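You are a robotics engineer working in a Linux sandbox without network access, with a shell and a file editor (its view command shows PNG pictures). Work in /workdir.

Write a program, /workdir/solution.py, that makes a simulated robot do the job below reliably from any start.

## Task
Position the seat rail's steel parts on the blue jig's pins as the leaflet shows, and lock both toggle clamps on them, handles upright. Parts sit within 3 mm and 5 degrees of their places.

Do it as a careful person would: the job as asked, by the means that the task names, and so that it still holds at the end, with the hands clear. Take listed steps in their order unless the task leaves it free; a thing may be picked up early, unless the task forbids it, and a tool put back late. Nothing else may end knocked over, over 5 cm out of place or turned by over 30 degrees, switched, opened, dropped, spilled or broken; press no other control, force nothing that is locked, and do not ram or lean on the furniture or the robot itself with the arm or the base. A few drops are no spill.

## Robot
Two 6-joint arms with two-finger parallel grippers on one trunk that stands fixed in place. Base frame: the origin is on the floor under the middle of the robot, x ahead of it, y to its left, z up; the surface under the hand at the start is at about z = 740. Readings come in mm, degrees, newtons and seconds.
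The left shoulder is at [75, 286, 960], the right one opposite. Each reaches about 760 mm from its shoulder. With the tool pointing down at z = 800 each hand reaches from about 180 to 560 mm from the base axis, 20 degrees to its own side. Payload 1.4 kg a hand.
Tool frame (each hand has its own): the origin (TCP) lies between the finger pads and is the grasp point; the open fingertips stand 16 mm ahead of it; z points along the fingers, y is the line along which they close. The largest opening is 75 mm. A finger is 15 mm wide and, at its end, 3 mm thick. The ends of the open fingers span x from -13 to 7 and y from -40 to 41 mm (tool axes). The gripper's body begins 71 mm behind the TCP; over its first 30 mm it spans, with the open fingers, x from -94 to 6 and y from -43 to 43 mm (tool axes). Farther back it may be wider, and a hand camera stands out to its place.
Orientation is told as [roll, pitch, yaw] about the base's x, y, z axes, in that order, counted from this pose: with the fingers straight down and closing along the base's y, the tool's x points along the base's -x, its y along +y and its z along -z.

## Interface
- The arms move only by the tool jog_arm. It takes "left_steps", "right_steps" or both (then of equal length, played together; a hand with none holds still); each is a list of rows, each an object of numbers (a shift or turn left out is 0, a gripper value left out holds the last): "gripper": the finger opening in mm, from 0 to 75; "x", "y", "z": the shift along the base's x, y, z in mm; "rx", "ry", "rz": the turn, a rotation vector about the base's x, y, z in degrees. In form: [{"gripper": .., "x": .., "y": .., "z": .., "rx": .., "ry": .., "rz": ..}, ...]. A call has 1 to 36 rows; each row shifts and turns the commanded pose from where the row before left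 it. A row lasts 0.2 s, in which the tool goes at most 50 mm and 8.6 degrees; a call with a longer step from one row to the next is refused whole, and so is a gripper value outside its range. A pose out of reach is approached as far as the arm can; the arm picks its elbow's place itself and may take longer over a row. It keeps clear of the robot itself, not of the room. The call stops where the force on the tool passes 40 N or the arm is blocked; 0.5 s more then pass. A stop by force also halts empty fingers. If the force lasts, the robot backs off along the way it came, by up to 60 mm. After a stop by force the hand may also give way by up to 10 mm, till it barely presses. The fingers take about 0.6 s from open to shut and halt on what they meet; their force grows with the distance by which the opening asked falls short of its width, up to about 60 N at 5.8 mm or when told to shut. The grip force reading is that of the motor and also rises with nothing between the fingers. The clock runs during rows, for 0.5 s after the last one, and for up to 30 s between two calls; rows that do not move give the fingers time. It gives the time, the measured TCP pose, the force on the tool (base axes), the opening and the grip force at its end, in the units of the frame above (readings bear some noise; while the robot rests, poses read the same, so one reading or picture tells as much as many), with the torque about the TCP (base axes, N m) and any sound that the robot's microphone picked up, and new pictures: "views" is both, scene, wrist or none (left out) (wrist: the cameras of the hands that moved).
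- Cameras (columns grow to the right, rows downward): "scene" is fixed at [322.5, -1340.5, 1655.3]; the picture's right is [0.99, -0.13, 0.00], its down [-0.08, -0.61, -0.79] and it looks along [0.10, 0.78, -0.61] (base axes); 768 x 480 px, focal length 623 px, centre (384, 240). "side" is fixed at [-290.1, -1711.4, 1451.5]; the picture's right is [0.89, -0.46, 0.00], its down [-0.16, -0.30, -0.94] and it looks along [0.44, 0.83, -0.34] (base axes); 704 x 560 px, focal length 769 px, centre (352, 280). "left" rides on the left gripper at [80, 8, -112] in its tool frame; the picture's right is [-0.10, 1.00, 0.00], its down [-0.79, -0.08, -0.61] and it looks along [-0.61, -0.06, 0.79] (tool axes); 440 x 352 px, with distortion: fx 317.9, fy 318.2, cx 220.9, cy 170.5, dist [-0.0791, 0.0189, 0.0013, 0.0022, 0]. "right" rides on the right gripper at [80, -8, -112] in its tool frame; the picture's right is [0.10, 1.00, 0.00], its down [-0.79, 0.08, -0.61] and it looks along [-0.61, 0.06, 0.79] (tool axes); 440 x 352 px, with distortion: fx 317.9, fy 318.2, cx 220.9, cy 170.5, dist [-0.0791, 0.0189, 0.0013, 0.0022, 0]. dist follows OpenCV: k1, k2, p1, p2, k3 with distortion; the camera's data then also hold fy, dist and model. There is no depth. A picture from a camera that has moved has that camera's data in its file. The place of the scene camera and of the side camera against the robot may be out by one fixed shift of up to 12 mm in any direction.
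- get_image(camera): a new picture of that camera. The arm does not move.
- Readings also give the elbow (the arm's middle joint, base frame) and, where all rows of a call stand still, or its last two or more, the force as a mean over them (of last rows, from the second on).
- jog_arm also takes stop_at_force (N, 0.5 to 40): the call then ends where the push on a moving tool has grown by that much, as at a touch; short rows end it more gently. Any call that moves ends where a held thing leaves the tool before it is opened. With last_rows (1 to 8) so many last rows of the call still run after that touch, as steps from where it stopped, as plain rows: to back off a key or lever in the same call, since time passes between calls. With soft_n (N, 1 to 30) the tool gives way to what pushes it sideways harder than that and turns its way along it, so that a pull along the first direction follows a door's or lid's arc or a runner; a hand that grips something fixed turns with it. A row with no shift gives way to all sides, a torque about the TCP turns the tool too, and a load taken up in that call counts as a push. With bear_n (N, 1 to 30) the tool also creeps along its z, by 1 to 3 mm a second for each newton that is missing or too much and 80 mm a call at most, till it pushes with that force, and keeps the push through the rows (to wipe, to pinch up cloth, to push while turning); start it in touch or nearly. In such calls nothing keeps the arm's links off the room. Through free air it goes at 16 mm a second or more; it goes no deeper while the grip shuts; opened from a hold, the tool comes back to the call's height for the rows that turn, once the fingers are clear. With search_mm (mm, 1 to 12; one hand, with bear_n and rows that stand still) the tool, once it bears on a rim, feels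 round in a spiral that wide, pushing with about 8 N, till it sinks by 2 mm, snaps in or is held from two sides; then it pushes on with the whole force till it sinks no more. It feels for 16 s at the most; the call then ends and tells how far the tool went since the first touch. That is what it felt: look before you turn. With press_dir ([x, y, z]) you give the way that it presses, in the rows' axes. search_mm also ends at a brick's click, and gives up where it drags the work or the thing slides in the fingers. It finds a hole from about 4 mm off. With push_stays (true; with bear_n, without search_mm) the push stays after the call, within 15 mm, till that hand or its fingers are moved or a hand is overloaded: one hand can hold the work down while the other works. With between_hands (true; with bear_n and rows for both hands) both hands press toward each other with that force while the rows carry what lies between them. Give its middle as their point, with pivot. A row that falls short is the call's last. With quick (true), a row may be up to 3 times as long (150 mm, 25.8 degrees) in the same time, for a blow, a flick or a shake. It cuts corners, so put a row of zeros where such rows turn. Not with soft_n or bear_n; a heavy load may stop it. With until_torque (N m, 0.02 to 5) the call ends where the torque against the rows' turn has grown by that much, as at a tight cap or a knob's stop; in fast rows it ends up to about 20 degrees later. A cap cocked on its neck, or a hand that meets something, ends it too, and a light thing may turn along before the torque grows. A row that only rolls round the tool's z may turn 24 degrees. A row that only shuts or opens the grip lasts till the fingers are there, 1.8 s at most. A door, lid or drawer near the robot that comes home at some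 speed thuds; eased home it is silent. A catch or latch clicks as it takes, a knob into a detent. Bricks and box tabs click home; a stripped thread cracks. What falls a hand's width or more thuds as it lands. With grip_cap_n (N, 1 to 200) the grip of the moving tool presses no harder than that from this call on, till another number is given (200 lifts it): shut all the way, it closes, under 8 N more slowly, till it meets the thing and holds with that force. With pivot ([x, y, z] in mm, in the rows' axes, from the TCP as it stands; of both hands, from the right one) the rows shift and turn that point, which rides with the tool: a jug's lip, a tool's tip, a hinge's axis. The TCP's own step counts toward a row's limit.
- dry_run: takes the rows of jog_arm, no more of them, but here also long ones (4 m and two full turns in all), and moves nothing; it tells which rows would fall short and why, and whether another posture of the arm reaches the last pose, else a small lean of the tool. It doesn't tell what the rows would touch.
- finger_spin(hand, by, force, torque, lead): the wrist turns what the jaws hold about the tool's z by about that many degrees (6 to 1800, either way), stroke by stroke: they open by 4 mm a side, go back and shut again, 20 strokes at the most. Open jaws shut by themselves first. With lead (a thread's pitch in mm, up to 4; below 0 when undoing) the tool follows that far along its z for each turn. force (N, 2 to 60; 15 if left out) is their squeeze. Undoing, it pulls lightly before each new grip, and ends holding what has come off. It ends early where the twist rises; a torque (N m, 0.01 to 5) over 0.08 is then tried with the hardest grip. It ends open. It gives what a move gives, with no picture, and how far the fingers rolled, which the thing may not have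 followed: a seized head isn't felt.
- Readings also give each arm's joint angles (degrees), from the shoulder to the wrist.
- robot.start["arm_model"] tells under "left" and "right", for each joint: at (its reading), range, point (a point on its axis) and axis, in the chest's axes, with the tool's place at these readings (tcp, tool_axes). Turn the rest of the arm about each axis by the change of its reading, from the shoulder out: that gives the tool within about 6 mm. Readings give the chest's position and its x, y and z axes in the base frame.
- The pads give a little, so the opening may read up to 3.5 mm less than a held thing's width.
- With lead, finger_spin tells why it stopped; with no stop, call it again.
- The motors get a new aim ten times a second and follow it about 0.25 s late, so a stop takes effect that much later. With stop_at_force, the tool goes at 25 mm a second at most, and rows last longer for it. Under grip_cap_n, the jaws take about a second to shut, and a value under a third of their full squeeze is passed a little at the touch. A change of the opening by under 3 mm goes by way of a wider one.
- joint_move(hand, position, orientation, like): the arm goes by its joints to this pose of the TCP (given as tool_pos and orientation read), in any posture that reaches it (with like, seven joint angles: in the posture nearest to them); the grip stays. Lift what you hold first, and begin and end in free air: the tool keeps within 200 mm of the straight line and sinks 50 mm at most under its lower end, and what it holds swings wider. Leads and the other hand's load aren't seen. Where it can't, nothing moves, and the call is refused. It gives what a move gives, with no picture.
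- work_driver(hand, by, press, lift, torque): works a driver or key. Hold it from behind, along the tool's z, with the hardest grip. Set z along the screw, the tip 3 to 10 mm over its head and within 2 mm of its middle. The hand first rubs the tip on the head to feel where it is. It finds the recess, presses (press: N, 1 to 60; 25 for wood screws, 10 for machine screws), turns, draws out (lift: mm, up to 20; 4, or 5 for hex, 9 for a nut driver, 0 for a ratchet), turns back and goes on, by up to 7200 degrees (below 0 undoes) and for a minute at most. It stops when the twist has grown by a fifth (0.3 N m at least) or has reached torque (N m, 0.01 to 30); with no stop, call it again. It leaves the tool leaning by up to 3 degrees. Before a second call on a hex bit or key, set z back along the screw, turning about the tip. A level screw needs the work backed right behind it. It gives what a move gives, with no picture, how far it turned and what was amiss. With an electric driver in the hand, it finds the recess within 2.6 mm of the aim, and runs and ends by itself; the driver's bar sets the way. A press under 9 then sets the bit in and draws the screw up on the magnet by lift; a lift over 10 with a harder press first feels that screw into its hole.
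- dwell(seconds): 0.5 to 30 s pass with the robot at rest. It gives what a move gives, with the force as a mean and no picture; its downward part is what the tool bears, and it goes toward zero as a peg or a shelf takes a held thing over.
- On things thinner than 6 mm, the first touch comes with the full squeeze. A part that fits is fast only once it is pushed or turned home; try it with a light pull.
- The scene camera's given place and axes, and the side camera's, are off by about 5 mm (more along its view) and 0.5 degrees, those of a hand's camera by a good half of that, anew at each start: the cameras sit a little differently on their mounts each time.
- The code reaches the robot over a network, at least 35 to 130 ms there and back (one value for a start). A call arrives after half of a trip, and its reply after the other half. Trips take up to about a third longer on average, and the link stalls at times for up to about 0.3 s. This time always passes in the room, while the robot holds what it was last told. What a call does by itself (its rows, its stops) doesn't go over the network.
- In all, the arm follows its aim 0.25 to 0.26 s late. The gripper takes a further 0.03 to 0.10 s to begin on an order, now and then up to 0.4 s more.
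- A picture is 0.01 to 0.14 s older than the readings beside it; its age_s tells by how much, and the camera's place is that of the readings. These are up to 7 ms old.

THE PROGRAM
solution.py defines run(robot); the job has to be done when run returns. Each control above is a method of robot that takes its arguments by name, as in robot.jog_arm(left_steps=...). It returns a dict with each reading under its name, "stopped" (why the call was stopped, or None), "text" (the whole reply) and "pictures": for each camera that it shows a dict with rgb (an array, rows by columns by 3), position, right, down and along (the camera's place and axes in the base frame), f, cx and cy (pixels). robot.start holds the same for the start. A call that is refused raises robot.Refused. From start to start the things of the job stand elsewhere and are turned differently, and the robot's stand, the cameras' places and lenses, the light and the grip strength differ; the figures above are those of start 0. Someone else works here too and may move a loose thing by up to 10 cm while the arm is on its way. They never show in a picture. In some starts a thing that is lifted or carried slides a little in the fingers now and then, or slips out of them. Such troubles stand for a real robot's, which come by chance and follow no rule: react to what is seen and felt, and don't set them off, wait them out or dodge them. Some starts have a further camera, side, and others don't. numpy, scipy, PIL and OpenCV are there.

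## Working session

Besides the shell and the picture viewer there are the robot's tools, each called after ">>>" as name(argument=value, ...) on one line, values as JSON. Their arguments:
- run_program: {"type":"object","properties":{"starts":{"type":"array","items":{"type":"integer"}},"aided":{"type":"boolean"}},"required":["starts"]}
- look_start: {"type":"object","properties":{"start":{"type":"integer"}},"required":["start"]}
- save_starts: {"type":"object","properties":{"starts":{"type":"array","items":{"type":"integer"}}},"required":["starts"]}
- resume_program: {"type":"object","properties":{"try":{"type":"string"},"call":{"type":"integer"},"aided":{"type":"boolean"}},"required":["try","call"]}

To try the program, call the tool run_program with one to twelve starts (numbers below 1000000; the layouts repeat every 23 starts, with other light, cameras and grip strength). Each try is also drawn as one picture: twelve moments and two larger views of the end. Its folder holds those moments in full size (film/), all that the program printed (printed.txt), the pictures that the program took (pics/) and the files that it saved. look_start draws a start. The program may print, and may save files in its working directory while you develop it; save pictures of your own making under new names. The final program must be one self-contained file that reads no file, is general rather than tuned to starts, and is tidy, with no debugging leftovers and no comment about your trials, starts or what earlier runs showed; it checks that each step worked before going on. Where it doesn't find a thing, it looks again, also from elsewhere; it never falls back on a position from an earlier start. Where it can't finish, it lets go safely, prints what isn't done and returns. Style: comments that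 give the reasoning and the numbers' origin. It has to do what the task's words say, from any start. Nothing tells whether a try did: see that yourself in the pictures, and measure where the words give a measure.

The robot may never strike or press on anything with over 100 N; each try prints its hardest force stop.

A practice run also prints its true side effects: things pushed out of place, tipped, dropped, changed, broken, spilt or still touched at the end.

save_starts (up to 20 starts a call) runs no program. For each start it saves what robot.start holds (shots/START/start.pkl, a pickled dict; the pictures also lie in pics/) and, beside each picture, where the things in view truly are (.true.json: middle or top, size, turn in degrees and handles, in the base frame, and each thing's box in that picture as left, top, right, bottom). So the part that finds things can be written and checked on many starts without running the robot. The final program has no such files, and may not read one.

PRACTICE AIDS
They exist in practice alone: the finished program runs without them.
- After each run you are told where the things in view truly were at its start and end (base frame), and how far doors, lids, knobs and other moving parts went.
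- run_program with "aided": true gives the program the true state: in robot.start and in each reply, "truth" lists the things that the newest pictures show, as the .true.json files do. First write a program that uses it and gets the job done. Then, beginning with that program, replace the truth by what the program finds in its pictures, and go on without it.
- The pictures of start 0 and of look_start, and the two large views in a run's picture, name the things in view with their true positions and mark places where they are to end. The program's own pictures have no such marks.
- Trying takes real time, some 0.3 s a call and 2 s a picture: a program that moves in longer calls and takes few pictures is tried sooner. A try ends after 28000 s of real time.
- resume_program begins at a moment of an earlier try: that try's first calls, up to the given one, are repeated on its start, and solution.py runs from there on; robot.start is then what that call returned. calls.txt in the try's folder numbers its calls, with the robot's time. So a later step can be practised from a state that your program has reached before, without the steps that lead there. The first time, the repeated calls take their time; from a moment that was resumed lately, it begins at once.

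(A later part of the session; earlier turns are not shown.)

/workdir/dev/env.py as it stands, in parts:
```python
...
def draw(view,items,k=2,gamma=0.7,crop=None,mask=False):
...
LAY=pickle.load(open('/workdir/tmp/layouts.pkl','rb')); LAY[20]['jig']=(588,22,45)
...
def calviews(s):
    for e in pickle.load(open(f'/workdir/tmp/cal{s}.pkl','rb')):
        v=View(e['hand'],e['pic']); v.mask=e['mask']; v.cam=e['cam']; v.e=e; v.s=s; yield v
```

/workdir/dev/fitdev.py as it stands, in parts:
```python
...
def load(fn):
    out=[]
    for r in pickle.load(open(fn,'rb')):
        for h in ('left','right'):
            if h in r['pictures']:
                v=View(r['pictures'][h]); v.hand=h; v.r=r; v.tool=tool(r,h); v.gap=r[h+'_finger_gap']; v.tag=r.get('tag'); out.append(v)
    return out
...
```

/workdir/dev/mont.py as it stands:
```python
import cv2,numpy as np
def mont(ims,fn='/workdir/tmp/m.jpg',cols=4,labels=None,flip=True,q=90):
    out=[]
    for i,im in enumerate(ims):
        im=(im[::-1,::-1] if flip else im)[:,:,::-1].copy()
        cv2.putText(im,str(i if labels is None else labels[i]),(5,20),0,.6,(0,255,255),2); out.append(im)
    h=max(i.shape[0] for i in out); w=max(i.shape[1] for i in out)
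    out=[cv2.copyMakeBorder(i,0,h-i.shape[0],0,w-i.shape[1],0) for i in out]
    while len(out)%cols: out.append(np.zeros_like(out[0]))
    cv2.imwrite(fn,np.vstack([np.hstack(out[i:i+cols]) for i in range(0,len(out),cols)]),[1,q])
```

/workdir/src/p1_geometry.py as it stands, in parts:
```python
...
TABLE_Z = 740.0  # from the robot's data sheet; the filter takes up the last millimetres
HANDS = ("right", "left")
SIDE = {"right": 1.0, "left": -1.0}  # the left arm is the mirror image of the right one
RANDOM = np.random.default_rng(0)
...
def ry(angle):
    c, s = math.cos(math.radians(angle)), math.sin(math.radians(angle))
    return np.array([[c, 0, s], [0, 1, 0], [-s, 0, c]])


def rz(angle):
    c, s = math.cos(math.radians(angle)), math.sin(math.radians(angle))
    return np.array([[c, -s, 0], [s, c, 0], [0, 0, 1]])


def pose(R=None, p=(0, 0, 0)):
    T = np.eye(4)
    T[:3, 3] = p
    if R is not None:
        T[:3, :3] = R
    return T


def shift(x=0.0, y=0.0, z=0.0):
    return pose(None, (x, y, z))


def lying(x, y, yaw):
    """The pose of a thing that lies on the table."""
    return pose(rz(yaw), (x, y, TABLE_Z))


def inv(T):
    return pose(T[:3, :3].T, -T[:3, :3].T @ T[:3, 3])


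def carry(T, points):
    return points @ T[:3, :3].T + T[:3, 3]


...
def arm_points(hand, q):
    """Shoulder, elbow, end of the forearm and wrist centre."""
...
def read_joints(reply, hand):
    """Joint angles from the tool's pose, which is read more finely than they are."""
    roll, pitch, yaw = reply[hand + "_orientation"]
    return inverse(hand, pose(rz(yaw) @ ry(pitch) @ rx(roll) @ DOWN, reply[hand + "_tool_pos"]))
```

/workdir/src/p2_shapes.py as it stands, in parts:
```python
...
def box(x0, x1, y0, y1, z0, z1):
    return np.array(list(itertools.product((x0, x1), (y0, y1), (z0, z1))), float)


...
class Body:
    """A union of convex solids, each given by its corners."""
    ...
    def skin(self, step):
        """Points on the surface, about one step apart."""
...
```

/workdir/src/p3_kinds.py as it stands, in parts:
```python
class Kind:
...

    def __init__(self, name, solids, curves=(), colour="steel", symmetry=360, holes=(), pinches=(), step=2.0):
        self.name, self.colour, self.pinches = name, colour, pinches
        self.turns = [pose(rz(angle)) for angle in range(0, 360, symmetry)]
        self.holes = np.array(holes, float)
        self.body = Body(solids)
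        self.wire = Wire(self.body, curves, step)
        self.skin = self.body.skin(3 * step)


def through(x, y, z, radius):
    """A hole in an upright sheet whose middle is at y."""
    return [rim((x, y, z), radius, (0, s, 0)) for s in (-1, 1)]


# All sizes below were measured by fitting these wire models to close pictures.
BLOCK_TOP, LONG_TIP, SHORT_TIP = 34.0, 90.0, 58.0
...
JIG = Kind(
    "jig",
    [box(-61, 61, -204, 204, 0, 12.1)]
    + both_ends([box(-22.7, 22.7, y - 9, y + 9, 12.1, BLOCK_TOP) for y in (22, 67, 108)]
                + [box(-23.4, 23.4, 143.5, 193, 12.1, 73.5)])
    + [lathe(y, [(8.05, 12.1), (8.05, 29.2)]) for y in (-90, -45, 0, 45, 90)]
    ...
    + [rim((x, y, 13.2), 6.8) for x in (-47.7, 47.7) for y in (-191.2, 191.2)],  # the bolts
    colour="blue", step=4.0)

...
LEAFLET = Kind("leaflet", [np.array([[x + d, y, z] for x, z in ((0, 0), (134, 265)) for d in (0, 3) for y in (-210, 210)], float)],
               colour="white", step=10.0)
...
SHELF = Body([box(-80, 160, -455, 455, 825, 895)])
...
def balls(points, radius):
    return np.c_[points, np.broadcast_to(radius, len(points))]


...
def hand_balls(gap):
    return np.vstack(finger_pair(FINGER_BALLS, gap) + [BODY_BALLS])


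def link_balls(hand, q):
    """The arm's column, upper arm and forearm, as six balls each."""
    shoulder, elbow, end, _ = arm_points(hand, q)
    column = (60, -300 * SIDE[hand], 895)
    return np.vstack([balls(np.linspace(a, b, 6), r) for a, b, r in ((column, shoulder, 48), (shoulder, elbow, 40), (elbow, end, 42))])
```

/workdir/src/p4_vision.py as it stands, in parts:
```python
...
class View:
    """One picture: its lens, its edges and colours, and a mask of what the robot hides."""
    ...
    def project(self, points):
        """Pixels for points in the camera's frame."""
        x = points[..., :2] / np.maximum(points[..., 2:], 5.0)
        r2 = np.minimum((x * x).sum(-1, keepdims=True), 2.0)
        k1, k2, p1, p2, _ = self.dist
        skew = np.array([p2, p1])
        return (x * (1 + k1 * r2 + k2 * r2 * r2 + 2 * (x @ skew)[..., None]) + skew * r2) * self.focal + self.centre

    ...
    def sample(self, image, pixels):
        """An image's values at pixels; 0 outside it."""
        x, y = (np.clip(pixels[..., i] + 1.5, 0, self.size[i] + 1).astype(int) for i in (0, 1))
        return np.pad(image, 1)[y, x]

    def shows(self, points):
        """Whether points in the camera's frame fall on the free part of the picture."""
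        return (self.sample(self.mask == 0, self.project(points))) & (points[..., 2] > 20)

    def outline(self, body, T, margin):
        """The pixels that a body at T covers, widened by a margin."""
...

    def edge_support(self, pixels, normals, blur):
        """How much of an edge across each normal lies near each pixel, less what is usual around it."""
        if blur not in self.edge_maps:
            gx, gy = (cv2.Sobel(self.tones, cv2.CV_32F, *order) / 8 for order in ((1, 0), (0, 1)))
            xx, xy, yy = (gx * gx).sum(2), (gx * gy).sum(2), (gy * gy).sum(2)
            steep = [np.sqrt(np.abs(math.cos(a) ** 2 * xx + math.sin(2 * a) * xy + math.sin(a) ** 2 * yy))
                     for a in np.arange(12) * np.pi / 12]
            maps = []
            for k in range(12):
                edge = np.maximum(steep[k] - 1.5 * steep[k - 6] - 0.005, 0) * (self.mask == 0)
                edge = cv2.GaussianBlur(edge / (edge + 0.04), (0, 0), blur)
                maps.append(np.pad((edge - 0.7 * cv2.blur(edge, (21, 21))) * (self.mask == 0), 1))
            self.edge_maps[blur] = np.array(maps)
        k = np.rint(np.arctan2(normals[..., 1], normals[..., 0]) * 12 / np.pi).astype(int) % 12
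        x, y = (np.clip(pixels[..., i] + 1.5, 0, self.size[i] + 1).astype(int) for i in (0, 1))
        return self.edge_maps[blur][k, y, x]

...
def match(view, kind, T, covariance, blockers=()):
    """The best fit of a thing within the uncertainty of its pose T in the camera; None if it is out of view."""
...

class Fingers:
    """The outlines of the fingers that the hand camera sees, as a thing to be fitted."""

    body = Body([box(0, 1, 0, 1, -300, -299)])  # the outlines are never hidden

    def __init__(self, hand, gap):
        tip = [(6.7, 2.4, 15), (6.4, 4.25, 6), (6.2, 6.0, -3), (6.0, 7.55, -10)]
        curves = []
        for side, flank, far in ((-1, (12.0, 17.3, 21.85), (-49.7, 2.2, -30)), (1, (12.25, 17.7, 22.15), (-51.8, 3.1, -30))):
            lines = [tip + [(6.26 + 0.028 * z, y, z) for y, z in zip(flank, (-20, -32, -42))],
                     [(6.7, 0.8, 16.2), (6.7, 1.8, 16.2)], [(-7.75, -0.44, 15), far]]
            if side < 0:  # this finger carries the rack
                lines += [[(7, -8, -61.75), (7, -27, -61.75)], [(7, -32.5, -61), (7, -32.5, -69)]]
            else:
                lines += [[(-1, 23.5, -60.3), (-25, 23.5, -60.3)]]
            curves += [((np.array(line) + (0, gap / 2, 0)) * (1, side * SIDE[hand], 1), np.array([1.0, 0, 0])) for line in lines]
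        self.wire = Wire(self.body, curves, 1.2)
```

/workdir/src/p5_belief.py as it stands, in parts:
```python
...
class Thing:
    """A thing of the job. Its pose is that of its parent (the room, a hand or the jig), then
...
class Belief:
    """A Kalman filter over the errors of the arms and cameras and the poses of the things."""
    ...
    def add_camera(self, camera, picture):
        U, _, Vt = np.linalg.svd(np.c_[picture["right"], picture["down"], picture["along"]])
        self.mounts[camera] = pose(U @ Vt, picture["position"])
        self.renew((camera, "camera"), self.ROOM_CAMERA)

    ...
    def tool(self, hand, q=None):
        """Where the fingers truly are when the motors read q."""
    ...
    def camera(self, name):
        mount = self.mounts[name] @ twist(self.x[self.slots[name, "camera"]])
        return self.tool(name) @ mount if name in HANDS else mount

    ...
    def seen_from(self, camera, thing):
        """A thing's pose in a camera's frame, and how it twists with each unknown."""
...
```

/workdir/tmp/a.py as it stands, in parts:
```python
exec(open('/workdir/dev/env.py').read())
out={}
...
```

View /workdir/tmp/m.jpg

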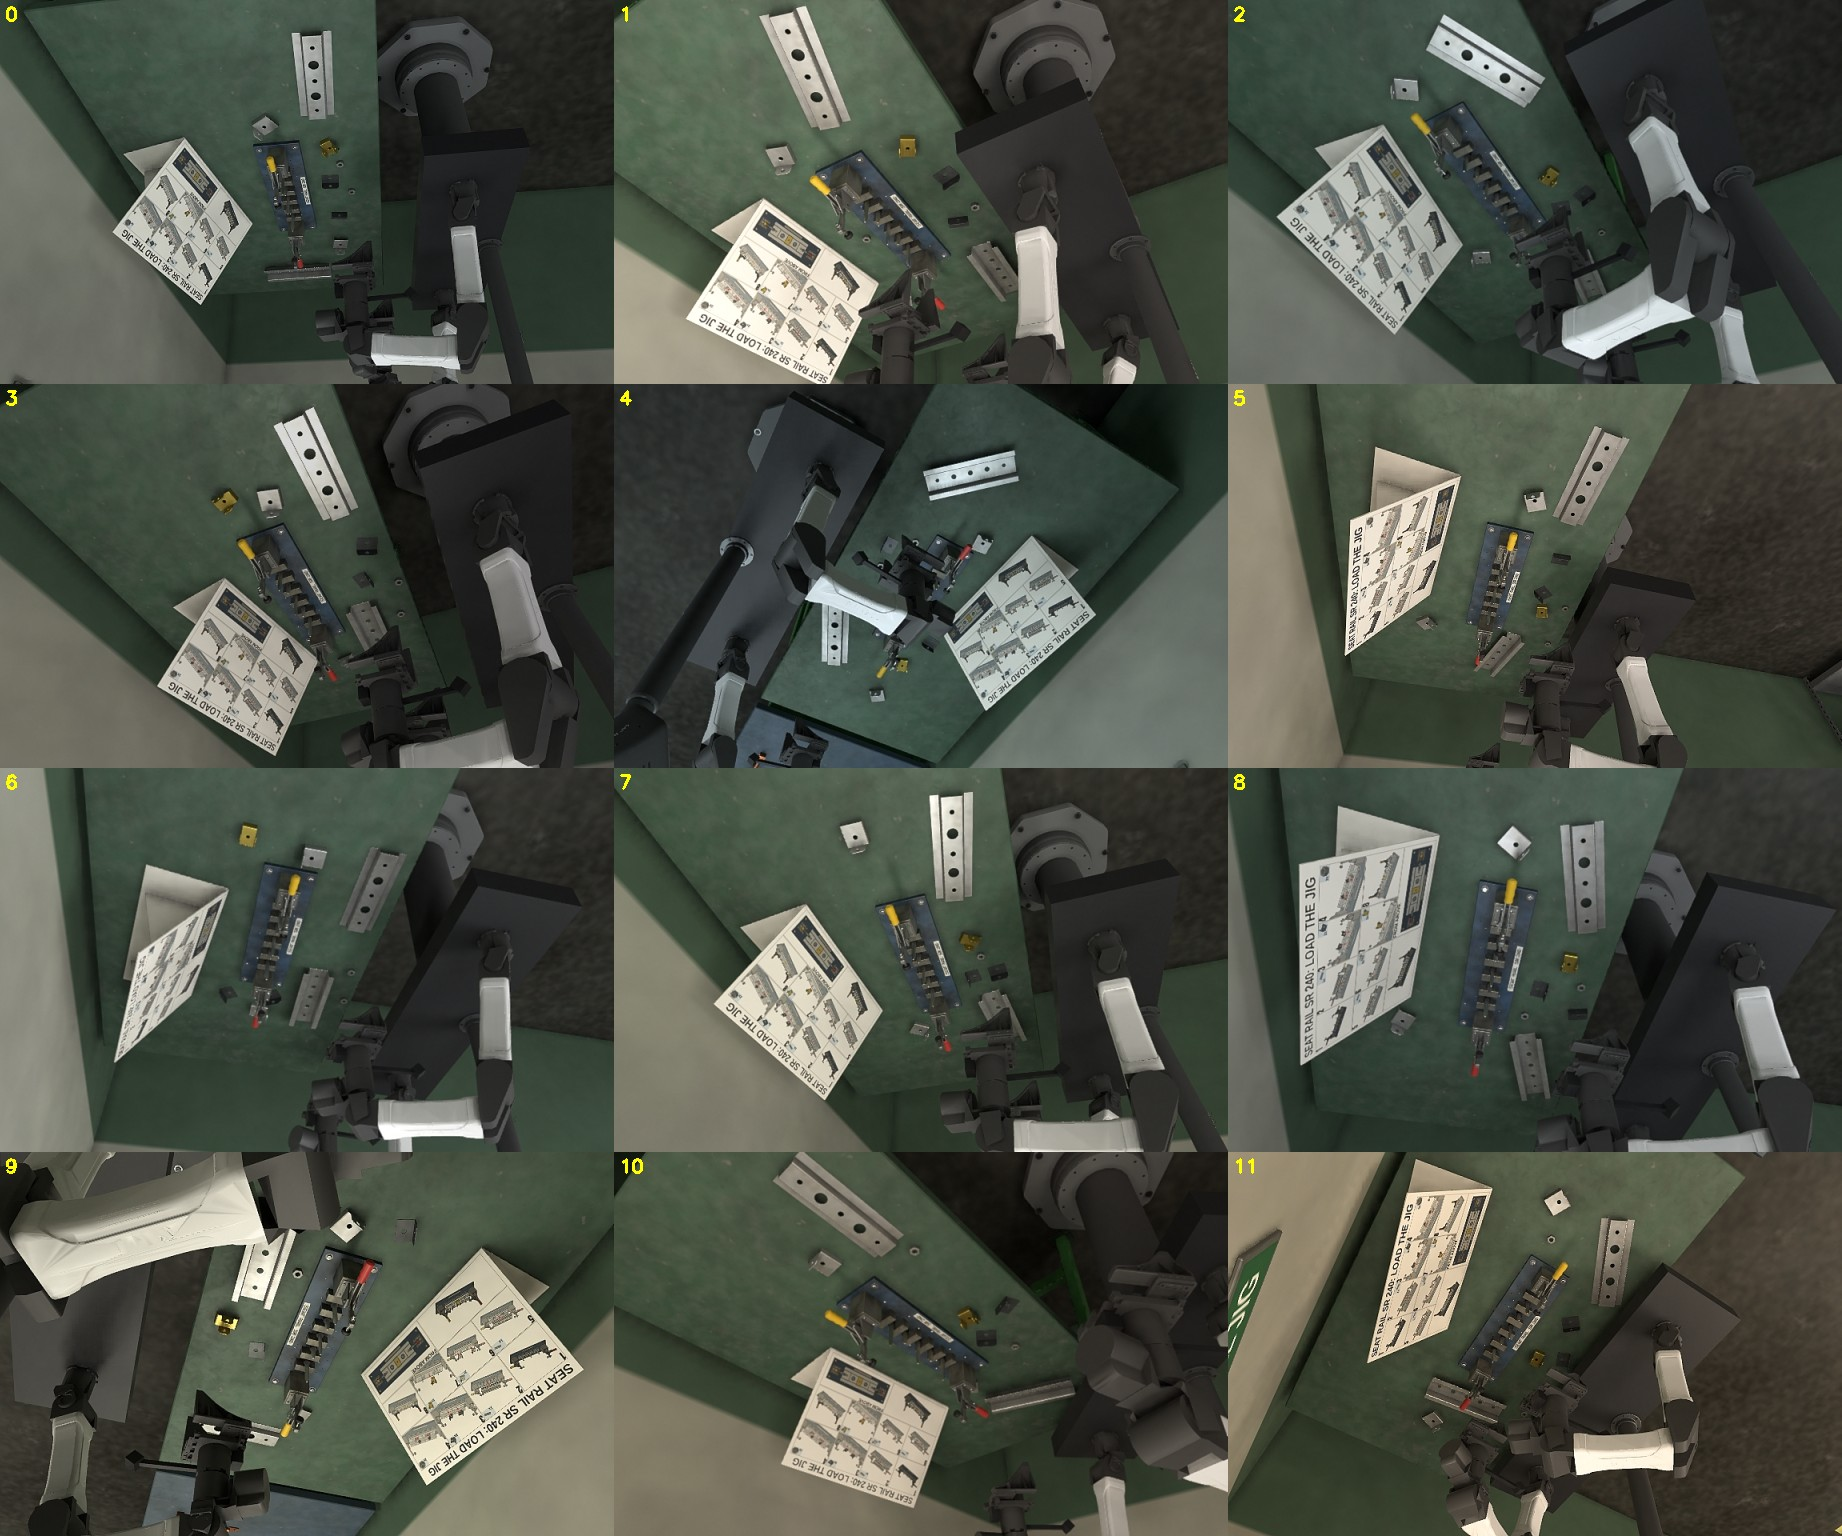

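```bash
cd /workdir && python3 - <<'EOF'
s=open('src/p3_kinds.py').read()
s=s.replace('''    """The arm's column, upper arm and forearm, as six balls each."""
    shoulder, elbow, end, _ = arm_points(hand, q)
    column = (60, -300 * SIDE[hand], 895)
    return np.vstack([balls(np.linspace(a, b, 6), r) for a, b, r in ((column, shoulder, 48), (shoulder, elbow, 40), (elbow, end, 42))])
''','''    """Six balls each for the arm's column, upper arm and forearm, and one for the wrist's motor."""
    shoulder, elbow, end, wrist = arm_points(hand, q)
    links = (((60, -300 * SIDE[hand], 895), shoulder, 48), (shoulder, elbow, 40), (elbow, end, 42))
    motor = wrist + rz(SIDE[hand] * q[0]) @ ry(q[1] + q[2] + q[3]) @ (-50, 0, 0)
    return np.vstack([balls(np.linspace(a, b, 6), r) for a, b, r in links] + [np.append(motor, 42)])
''')
s=s.replace('''        self.skin = self.body.skin(3 * step)
''','''        self.skin = self.body.skin(3 * step)
        # For the search: spots that show its colour, and spots of bare table round it.
        self.marks = RANDOM.permutation(self.skin if marks is None else marks)[:60]
        (x0, y0, _), (x1, y1, _) = self.body.low - 2 - 2 * step, self.body.high + 2 + 2 * step
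        corners = np.array([(x0, y0, 0), (x1, y0, 0), (x1, y1, 0), (x0, y1, 0)])
        self.fringe = np.linspace(corners, np.roll(corners, 1, 0), 10, endpoint=False).reshape(-1, 3)
''')
s=s.replace("holes=(), pinches=(), step=2.0):","holes=(), pinches=(), step=2.0, marks=None):")
s=s.replace('''    colour="blue", step=4.0)''','''    colour="blue", step=4.0, marks=[(x, y, 12) for x in (-54, -36, 36, 54) for y in range(-196, 197, 28)])''')
open('src/p3_kinds.py','w').write(s)

s=open('src/p4_vision.py').read()
s=s.replace('''    def edge_support(''','''    def cover(self, cloud):
        """Mask balls in the camera's frame."""
        cloud = cloud[cloud[:, 2] > cloud[:, 3] + 20]
        for (u, v), radius in zip(self.project(cloud[:, :3]), self.focal[0] * (cloud[:, 3] + 8) / cloud[:, 2]):
            cv2.circle(self.mask, (int(u), int(v)), int(radius), 1, -1)

    def colours(self, table):
        """Maps (0 to 1) of the things' colours, told apart from the greener half of these pixels of the table."""
        tones = self.tones[tuple(np.rint(table).astype(int).clip(0, self.size - 1).T[::-1])]
        light, green, red = cv2.split(self.tones - np.median(tones[tones[:, 1] >= np.median(tones[:, 1])], axis=0))
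        # Each threshold lies between the values measured on the table and on the thing.
        grey, yellow, dark = ((v / width).clip(0, 1) for v, width in ((-green - 0.12, 0.06), (red - 0.35, 0.15), (-light - 0.2, 0.2)))
        return {"steel": grey * (1 - yellow), "dark": np.maximum(grey, 0.6 * dark) * (1 - yellow), "yellow": yellow,
                "blue": grey * ((-red - 0.07) / 0.05).clip(0, 1), "white": grey * ((light - 0.3) / 0.1).clip(0, 1),
                "bare": (1 - grey) * (1 - yellow)}

    def edge_support(''')
s=s.replace('''class Fingers:''','''def propose(view, C, kind, marked, bare):
    """Poses on the table where a kind covers its colour and has bare table round it. C is the camera's pose."""
    _, blobs = cv2.connectedComponents((marked > 0.5).astype(np.uint8))
    rows, columns = np.nonzero(blobs)
    if len(rows) < 10:
        return []
    size = np.bincount(blobs.ravel())[blobs[rows, columns]]
    chance = np.where(size < 8, 1e-9, size ** -0.6)  # a small blob gets its share of the seeds too
    rays = view.rays(np.c_[columns, rows][RANDOM.choice(len(rows), 2000, p=chance / chance.sum())]) @ C[:3, :3].T
    middle = kind.marks.mean(0) * (1, 1, 0)
    spots = C[:3, 3] + rays * (TABLE_Z + kind.marks[:, 2].mean() - C[2, 3]) / np.minimum(rays[:, 2:], -0.05)
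    tries, points = np.c_[spots[:, :2], RANDOM.uniform(0, 360, len(spots))], np.vstack([kind.marks, kind.fringe]) - middle
    flat, period, reach = points[:, 0] + 1j * points[:, 1], 360 / len(kind.turns), kind.body.radius
    for stride in (1.0, 0.5, 0.25, 0.12):
        laid = (tries[:, :1] + 1j * tries[:, 1:2]) + flat * np.exp(1j * np.radians(tries[:, 2:]))
        pixels = view.project(carry(inv(C), np.stack([laid.real, laid.imag, np.broadcast_to(points[:, 2] + TABLE_Z, laid.shape)], 2)))
        merit = view.sample(marked, pixels[:, :len(kind.marks)]).mean(1) * view.sample(bare, pixels[:, len(kind.marks):]).mean(1)
        leaders = []
        while len(leaders) < 16 and merit.max() > 0.1:
            best = tries[merit.argmax()]
            leaders.append((best, merit.max()))
            turn = np.abs((tries[:, 2] - best[2] + period / 2) % period - period / 2)
            merit[(np.linalg.norm(tries[:, :2] - best[:2], axis=1) < 0.5 * reach) & (turn < 30)] = 0
        if not leaders:
            return []
        noise = RANDOM.normal(0, stride, (40 * len(leaders), 3)) * (0.15 * reach, 0.15 * reach, 12)
        noise[::40] = 0
        tries = np.repeat([best for best, _ in leaders], 40, axis=0) + noise
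    return [lying(*best) @ shift(*-middle) for best, merit in leaders if merit > max(0.3, 0.65 * leaders[0][1])]


class Fingers:''')
open('src/p4_vision.py','w').write(s)
EOF
cat > tmp/d.py <<'EOF'
exec(open('/workdir/dev/env.py').read())
GRID=np.array([(x,y,TABLE_Z) for x in range(170,840,20) for y in range(-760,761,20)],float)
ims=[]
for s in range(int(sys.argv[1]),int(sys.argv[2])):
    st=pickle.load(open(f'/workdir/shots/{s}/start.pkl','rb')); pic=st['pictures']['scene']
    B=Belief({h:read_joints(st,h) for h in HANDS}); B.add_camera('scene',pic); v=View('scene',pic); C=B.camera('scene')
    v.mask|=v.outline(SHELF,inv(C),4)
    for h in HANDS:
        hb=hand_balls(75); lb=link_balls(h,B.q[h])
        v.cover(balls(carry(inv(C)@B.tool(h),hb[:,:3]),hb[:,3])); v.cover(balls(carry(inv(C),lb[:,:3]),lb[:,3]))
    P=carry(inv(C),GRID); col=v.colours(v.project(P[v.shows(P)]))
    zone=v.outline(Body([box(170,950,-760,760,740,741),box(500,950,-500,500,741,1010)]),inv(C),0)*(v.mask==0)
    items=[]
    for kind in (JIG,LEAFLET):
        t0=time.time(); props=propose(v,C,kind,col[kind.colour]*zone,np.where(v.mask,.5,col['bare'])); t1=time.time(); res=[]
        for T in props:
            th=Thing(kind) if not res else th
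            B.put(th,T,[8,8,.3,.05,.05,4]); Tc,J=B.seen_from('scene',th); S=J@B.P@J.T
            f=match(v,kind,Tc,S); 
            res.append((f.score,f.quality,C@f.pose,f.pose) if f else (0,0,T,Tc))
        res.sort(key=lambda r:-r[0])
        print(s,kind.name,len(props),'%.1f %.1f'%(t1-t0,time.time()-t1),LAY[s%23]['jig'] if kind is JIG else '',[(round(a),round(q,2),round(T[0,3]),round(T[1,3]),round(math.degrees(math.atan2(T[1,0],T[0,0])))) for a,q,T,_ in res[:3]])
        if res: items.append((kind,res[0][3]))
    ims.append(draw(v,items,k=1,mask=True))
mont([cv2.resize(i,None,fx=.8,fy=.8,interpolation=cv2.INTER_AREA) for i in ims],f'/workdir/tmp/m{sys.argv[1]}.jpg',cols=3,flip=False)
EOF
export OMP_NUM_THREADS=1; python3 tmp/d.py 0 12 > tmp/o1.txt 2>&1 & python3 tmp/d.py 12 24 > tmp/o2.txt 2>&1; wait; cat tmp/o1.txt tmp/o2.txt
```

```text
0 jig 2 0.1 0.8 (np.float64(532.0), np.float64(-200.0), np.float64(0.0)) [(252, np.float64(0.8), 526, -199, 0), (238, np.float64(0.76), 526, -199, -180)]
0 leaflet 15 0.1 2.2  [(110, np.float64(0.72), 715, -242, 11), (72, np.float64(0.49), 853, -348, -166), (67, np.float64(0.47), 888, -323, 136)]
1 jig 4 0.1 1.8 (np.float64(532.0), np.float64(-200.0), np.float64(0.0)) [(324, np.float64(0.81), 533, -198, 0), (305, np.float64(0.76), 533, -199, 180), (209, np.float64(0.57), 535, -108, -1)]
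1 leaflet 10 0.1 1.3  [(71, np.float64(0.49), 784, -221, -169), (62, np.float64(0.41), 654, -253, -55), (59, np.float64(0.35), 668, -317, 99)]
2 jig 2 0.1 0.6 (np.float64(432.0), np.float64(-250.0), np.float64(0.0)) [(335, np.float64(0.78), 440, -244, 0), (315, np.float64(0.74), 440, -244, 180)]
2 leaflet 12 0.1 1.0  [(118, np.float64(0.76), 627, -248, 5), (60, np.float64(0.39), 736, -326, -175), (58, np.float64(0.37), 636, -356, -64)]
3 jig 2 0.1 0.9 (np.float64(482.0), np.float64(-200.0), np.float64(0.0)) [(285, np.float64(0.77), 488, -191, 1), (277, np.float64(0.76), 488, -191, -179)]
3 leaflet 11 0.1 1.3  [(119, np.float64(0.72), 613, -319, -3), (57, np.float64(0.34), 641, -517, 88), (51, np.float64(0.34), 822, -222, -130)]
4 jig 2 0.1 0.9 (np.float64(482.0), np.float64(-200.0), np.float64(0.0)) [(328, np.float64(0.77), 485, -211, 0), (309, np.float64(0.72), 485, -212, -180)]
4 leaflet 8 0.1 0.8  [(63, np.float64(0.38), 850, -405, 100), (53, np.float64(0.39), 723, -415, 172), (44, np.float64(0.31), 801, -274, -177)]
5 jig 2 0.1 1.0 (np.float64(432.0), np.float64(200.0), np.float64(0.0)) [(360, np.float64(0.77), 428, 211, 0), (333, np.float64(0.73), 427, 210, -180)]
5 leaflet 8 0.1 0.9  [(106, np.float64(0.62), 569, 144, -3), (66, np.float64(0.44), 690, 152, 177), (58, np.float64(0.36), 608, 53, -79)]
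6 jig 2 0.1 0.9 (np.float64(532.0), np.float64(-150.0), np.float64(0.0)) [(312, np.float64(0.77), 522, -133, 0), (307, np.float64(0.75), 522, -133, 180)]
6 leaflet 13 0.1 1.2  [(132, np.float64(0.81), 624, -45, 11), (72, np.float64(0.43), 700, -215, 11), (62, np.float64(0.37), 669, -230, 102)]
7 jig 0 0.1 0.0 (np.float64(532.0), np.float64(-200.0), np.float64(0.0)) []
7 leaflet 10 0.1 1.6  [(117, np.float64(0.79), 732, -144, -10), (64, np.float64(0.49), 834, -227, 168), (61, np.float64(0.41), 876, -341, 93)]
8 jig 2 0.1 0.6 (np.float64(482.0), np.float64(50.0), np.float64(0.0)) [(58, np.float64(0.21), 692, -624, 113), (48, np.float64(0.18), 673, -636, -67)]
8 leaflet 15 0.1 1.2  [(127, np.float64(0.82), 614, 172, -8), (53, np.float64(0.43), 780, 218, 173), (50, np.float64(0.43), 474, 504, 133)]
9 jig 2 0.1 1.0 (np.float64(482.0), np.float64(-200.0), np.float64(0.0)) [(307, np.float64(0.78), 481, -195, 0), (290, np.float64(0.74), 481, -195, -180)]
9 leaflet 15 0.1 1.8  [(111, np.float64(0.66), 605, -324, -2), (73, np.float64(0.45), 798, -446, 113), (66, np.float64(0.47), 992, -307, -180)]
10 jig 2 0.1 0.7 (np.float64(432.0), np.float64(-250.0), np.float64(0.0)) [(243, np.float64(0.77), 430, -239, 0), (232, np.float64(0.72), 431, -239, 180)]
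10 leaflet 16 0.1 2.0  [(102, np.float64(0.64), 594, -345, -6), (68, np.float64(0.4), 781, -487, 152), (59, np.float64(0.42), 782, -572, 84)]
11 jig 4 0.1 1.3 (np.float64(532.0), np.float64(-200.0), 0) [(75, np.float64(0.22), 767, -908, -91), (71, np.float64(0.22), 795, -911, 89), (56, np.float64(0.17), 894, -901, -119)]
11 leaflet 13 0.1 1.3  [(116, np.float64(0.69), 646, -154, 1), (83, np.float64(0.49), 753, -29, -128), (75, np.float64(0.45), 828, -31, -178)]
12 jig 3 0.1 1.6 (np.float64(532.0), np.float64(-100.0), np.float64(0.0)) [(284, np.float64(0.7), 524, -88, 0), (265, np.float64(0.66), 524, -88, 180), (190, np.float64(0.44), 528, -157, 180)]
12 leaflet 13 0.1 1.4  [(77, np.float64(0.5), 700, 18, -8), (58, np.float64(0.35), 873, -107, 151), (58, np.float64(0.35), 699, -192, -8)]
13 jig 3 0.1 1.0 (np.float64(482.0), np.float64(-150.0), np.float64(0.0)) [(344, np.float64(0.77), 488, -148, 0), (305, np.float64(0.68), 487, -149, 180), (191, np.float64(0.48), 491, -54, 179)]
13 leaflet 15 0.1 1.2  [(139, np.float64(0.83), 608, -181, 3), (70, np.float64(0.43), 734, -173, -177), (55, np.float64(0.33), 732, -373, 134)]
14 jig 3 0.1 0.8 (np.float64(482.0), np.float64(-250.0), np.float64(0.0)) [(287, np.float64(0.73), 474, -248, 180), (220, np.float64(0.53), 473, -298, 0), (192, np.float64(0.52), 479, -186, 0)]
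14 leaflet 11 0.1 1.0  [(137, np.float64(0.83), 666, -299, 5), (51, np.float64(0.32), 833, -442, 130), (43, np.float64(0.25), 795, -487, 96)]
15 jig 3 0.1 0.9 (np.float64(482.0), np.float64(-200.0), np.float64(0.0)) [(70, np.float64(0.2), 720, -908, -90), (69, np.float64(0.21), 723, -915, 90), (43, np.float64(0.13), 636, -893, 105)]
15 leaflet 3 0.1 0.3  [(124, np.float64(0.73), 616, -116, 10), (77, np.float64(0.47), 650, -227, 12), (39, np.float64(0.51), 711, -85, 38)]
16 jig 3 0.1 1.0 (np.float64(532.0), np.float64(-100.0), np.float64(0.0)) [(307, np.float64(0.76), 540, -78, 0), (249, np.float64(0.62), 540, -71, 180), (171, np.float64(0.45), 540, 12, -180)]
16 leaflet 11 0.1 1.2  [(84, np.float64(0.49), 717, -160, -4), (54, np.float64(0.41), 917, -260, 113), (49, np.float64(0.4), 900, -357, 96)]
17 jig 3 0.1 1.2 (np.float64(482.0), np.float64(-150.0), np.float64(0.0)) [(323, np.float64(0.79), 477, -164, 0), (287, np.float64(0.69), 478, -167, -180), (283, np.float64(0.71), 473, -153, 0)]
17 leaflet 13 0.1 1.4  [(116, np.float64(0.7), 673, -213, 1), (64, np.float64(0.39), 862, -224, 180), (60, np.float64(0.35), 808, -246, 125)]
18 jig 5 0.1 1.3 (np.float64(532.0), np.float64(-100.0), np.float64(0.0)) [(76, np.float64(0.24), 807, -858, -91), (59, np.float64(0.2), 805, -872, 89), (50, np.float64(0.17), 925, -856, 90)]
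18 leaflet 11 0.1 1.0  [(126, np.float64(0.74), 722, -14, -11), (65, np.float64(0.39), 907, 113, -118), (62, np.float64(0.46), 864, -91, 131)]
19 jig 2 0.1 0.8 (np.float64(482.0), np.float64(-150.0), np.float64(0.0)) [(268, np.float64(0.75), 475, -141, 0), (258, np.float64(0.72), 475, -141, -180)]
19 leaflet 14 0.1 1.5  [(105, np.float64(0.65), 647, -200, 11), (69, np.float64(0.47), 784, -242, -170), (61, np.float64(0.4), 787, -355, -170)]
20 jig 2 0.1 0.7 (588, 22, 45) [(320, np.float64(0.74), 586, 20, 45), (308, np.float64(0.72), 586, 19, -135)]
20 leaflet 12 0.1 1.2  [(126, np.float64(0.76), 643, 197, 49), (53, np.float64(0.32), 779, 53, 139), (51, np.float64(0.35), 717, 90, -20)]
21 jig 8 0.1 1.3 (np.float64(482.0), np.float64(-50.0), np.float64(0.0)) [(58, np.float64(0.18), 741, -793, 90), (57, np.float64(0.17), 765, -799, -91), (53, np.float64(0.26), 855, -877, 180)]
21 leaflet 9 0.1 0.7  [(97, np.float64(0.58), 683, 14, 13), (67, np.float64(0.43), 987, -161, -167), (46, np.float64(0.27), 781, 99, -165)]
22 jig 2 0.1 1.1 (np.float64(382.0), np.float64(-50.0), np.float64(0.0)) [(327, np.float64(0.82), 382, -60, 0), (307, np.float64(0.77), 382, -60, 180)]
22 leaflet 13 0.1 1.6  [(110, np.float64(0.7), 583, -138, 12), (70, np.float64(0.47), 725, 62, -168), (64, np.float64(0.41), 764, -160, 173)]
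23 jig 2 0.1 0.9 (np.float64(532.0), np.float64(-200.0), np.float64(0.0)) [(259, np.float64(0.78), 535, -201, 0), (248, np.float64(0.74), 534, -202, 180)]
23 leaflet 12 0.1 1.0  [(128, np.float64(0.82), 738, -235, 13), (80, np.float64(0.49), 724, -366, 12), (74, np.float64(0.55), 859, -329, -168)]
```

View /workdir/tmp/m0.jpg

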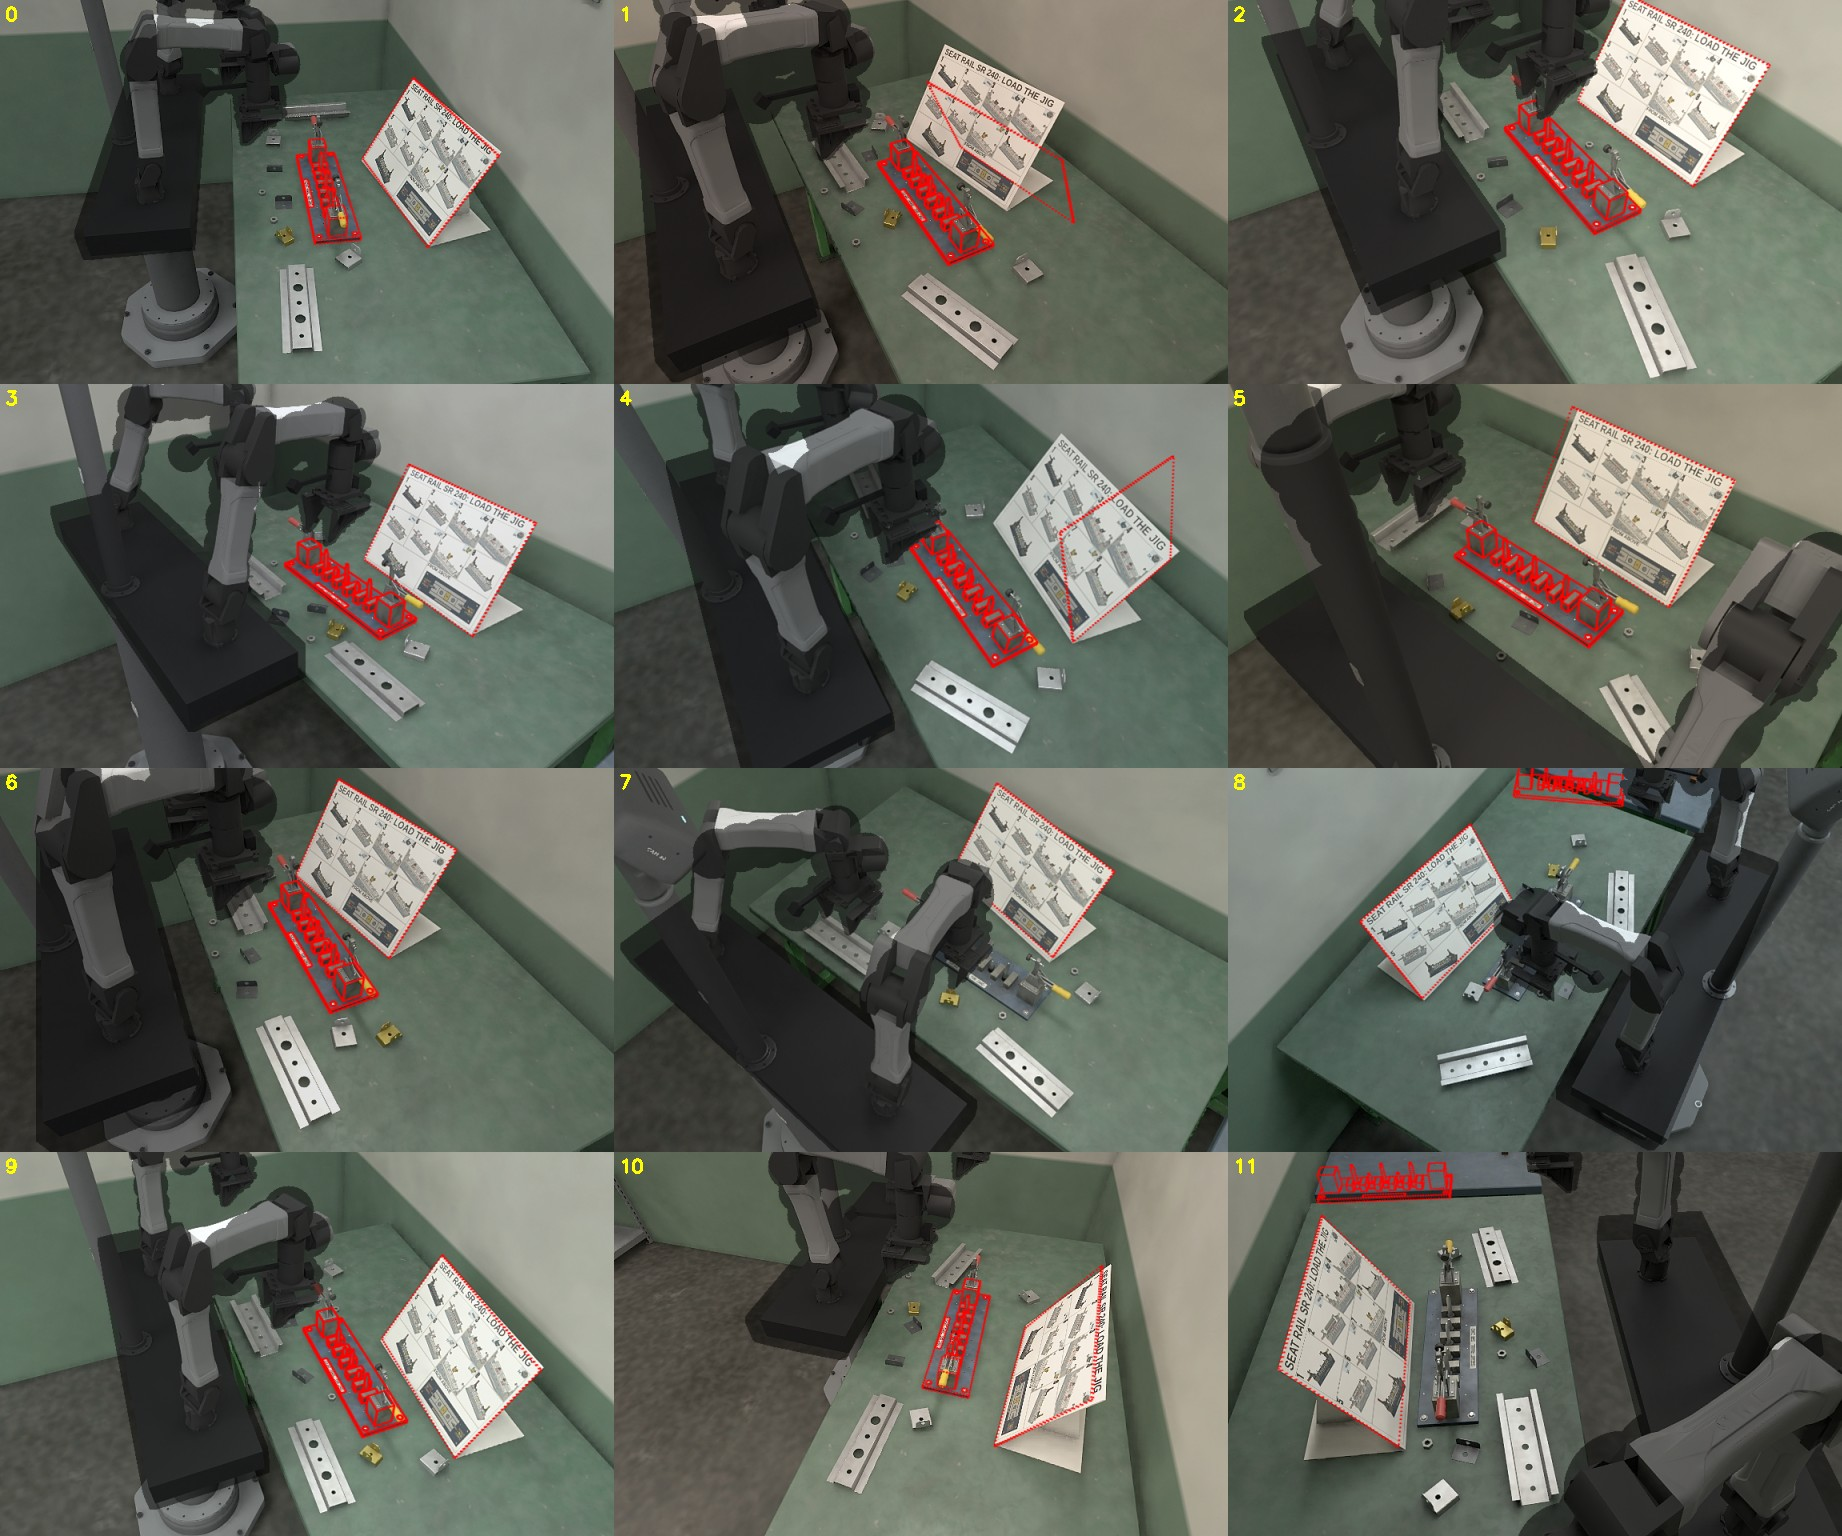

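```bash
cd /workdir && python3 - <<'EOF'
import json,glob
for s in range(0,40):
    got=None
    for f in glob.glob(f'shots/{s}/pics/*.true.json'):
        for t in json.load(open(f))['things']:
            if 'leaflet' in t['name']: got=t
    print(s,got and (got['centre'],got['size'],got['yaw']))
import pickle
for s in (0,5,9,12,13,22):
    for t in pickle.load(open(f'runs/010_start{s}/log.pkl','rb'))['truth']:
        if 'leaf' in t['name']: print(s,t)
EOF
```

```text
0 None
1 None
2 ([724.0, -230.0, 873.0], [420.0, 193.0, 265.0], -84.0)
3 ([717.0, -317.0, 873.0], [420.0, 193.0, 265.0], -93.0)
4 None
5 None
6 None
7 None
8 None
9 None
10 None
11 None
12 None
13 None
14 None
15 None
16 None
17 None
18 None
19 None
20 ([705.0, 293.0, 873.0], [420.0, 193.0, 265.0], -40.0)
21 None
22 None
23 None
24 None
25 None
26 ([717.0, -317.0, 873.0], [420.0, 193.0, 265.0], -93.0)
27 None
28 None
29 None
30 None
31 ([725.0, 164.0, 873.0], [420.0, 193.0, 265.0], -97.0)
32 None
33 ([691.0, -368.0, 873.0], [420.0, 193.0, 265.0], -96.0)
34 None
35 None
36 None
37 None
38 None
39 None
0 {'name': 'leaflet', 'centre': [814.0, -228.0, 873.0], 'size': [420.0, 193.0, 265.0], 'yaw': -78.0, 'tilt': 0, 'foot_top_z': [740.0, 1005.0]}
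5 {'name': 'leaflet', 'centre': [683.0, 133.0, 873.0], 'size': [420.0, 193.0, 265.0], 'yaw': -93.0, 'tilt': 0, 'foot_top_z': [740.0, 1005.0]}
9 {'name': 'leaflet', 'centre': [702.0, -333.0, 873.0], 'size': [420.0, 193.0, 265.0], 'yaw': -92.0, 'tilt': 0, 'foot_top_z': [740.0, 1005.0]}
12 {'name': 'leaflet', 'centre': [786.0, -13.0, 873.0], 'size': [420.0, 193.0, 265.0], 'yaw': -98.0, 'tilt': 0, 'foot_top_z': [740.0, 1005.0]}
13 {'name': 'leaflet', 'centre': [702.0, -170.0, 873.0], 'size': [420.0, 193.0, 265.0], 'yaw': -87.0, 'tilt': 0, 'foot_top_z': [740.0, 1005.0]}
22 {'name': 'leaflet', 'centre': [664.0, -121.0, 873.0], 'size': [420.0, 193.0, 265.0], 'yaw': -78.0, 'tilt': 0, 'foot_top_z': [740.0, 1005.0]}
```

```bash
cd /workdir && cat > tmp/e.py <<'EOF'
exec(open('/workdir/dev/env.py').read())
ims=[]
for s in (0,5,9,12,13,22):
    t=[t for t in pickle.load(open(f'runs/010_start{s}/log.pkl','rb'))['truth'] if 'leaf' in t['name']][0]
    L=lying(*t['centre'][:2],t['yaw']+90)@shift(-96.5)
    yy,ss=np.meshgrid(np.arange(240,-240,-1.),np.arange(320,-20,-1.)); a=math.atan2(134,265)
    P=np.stack([ss*math.sin(a),yy,ss*math.cos(a)],2); best=[]
    for v in calviews(s):
        Q=carry(inv(v.cam)@L,P); best.append((v.shows(Q[::8,::8]).mean(),v.rgb,v.project(Q).astype(np.float32)))
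        best=sorted(best,key=lambda b:-b[0])[:1]
    pic=pickle.load(open(f'shots/{s}/start.pkl','rb'))['pictures']['scene']; B=Belief({h:np.zeros(6) for h in HANDS}); B.add_camera('scene',pic); v=View('scene',pic)
    best.append((1,v.rgb,v.project(carry(inv(B.camera('scene'))@L,P)).astype(np.float32)))
    for f,rgb,uv in best:
        im=cv2.remap(rgb,uv,None,cv2.INTER_CUBIC); cv2.rectangle(im,(30,320-297),(450,320),(255,0,0),1); ims.append(im)
mont(ims,flip=False)
EOF
OMP_NUM_THREADS=1 python3 tmp/e.py
```

```text
(no output)
```

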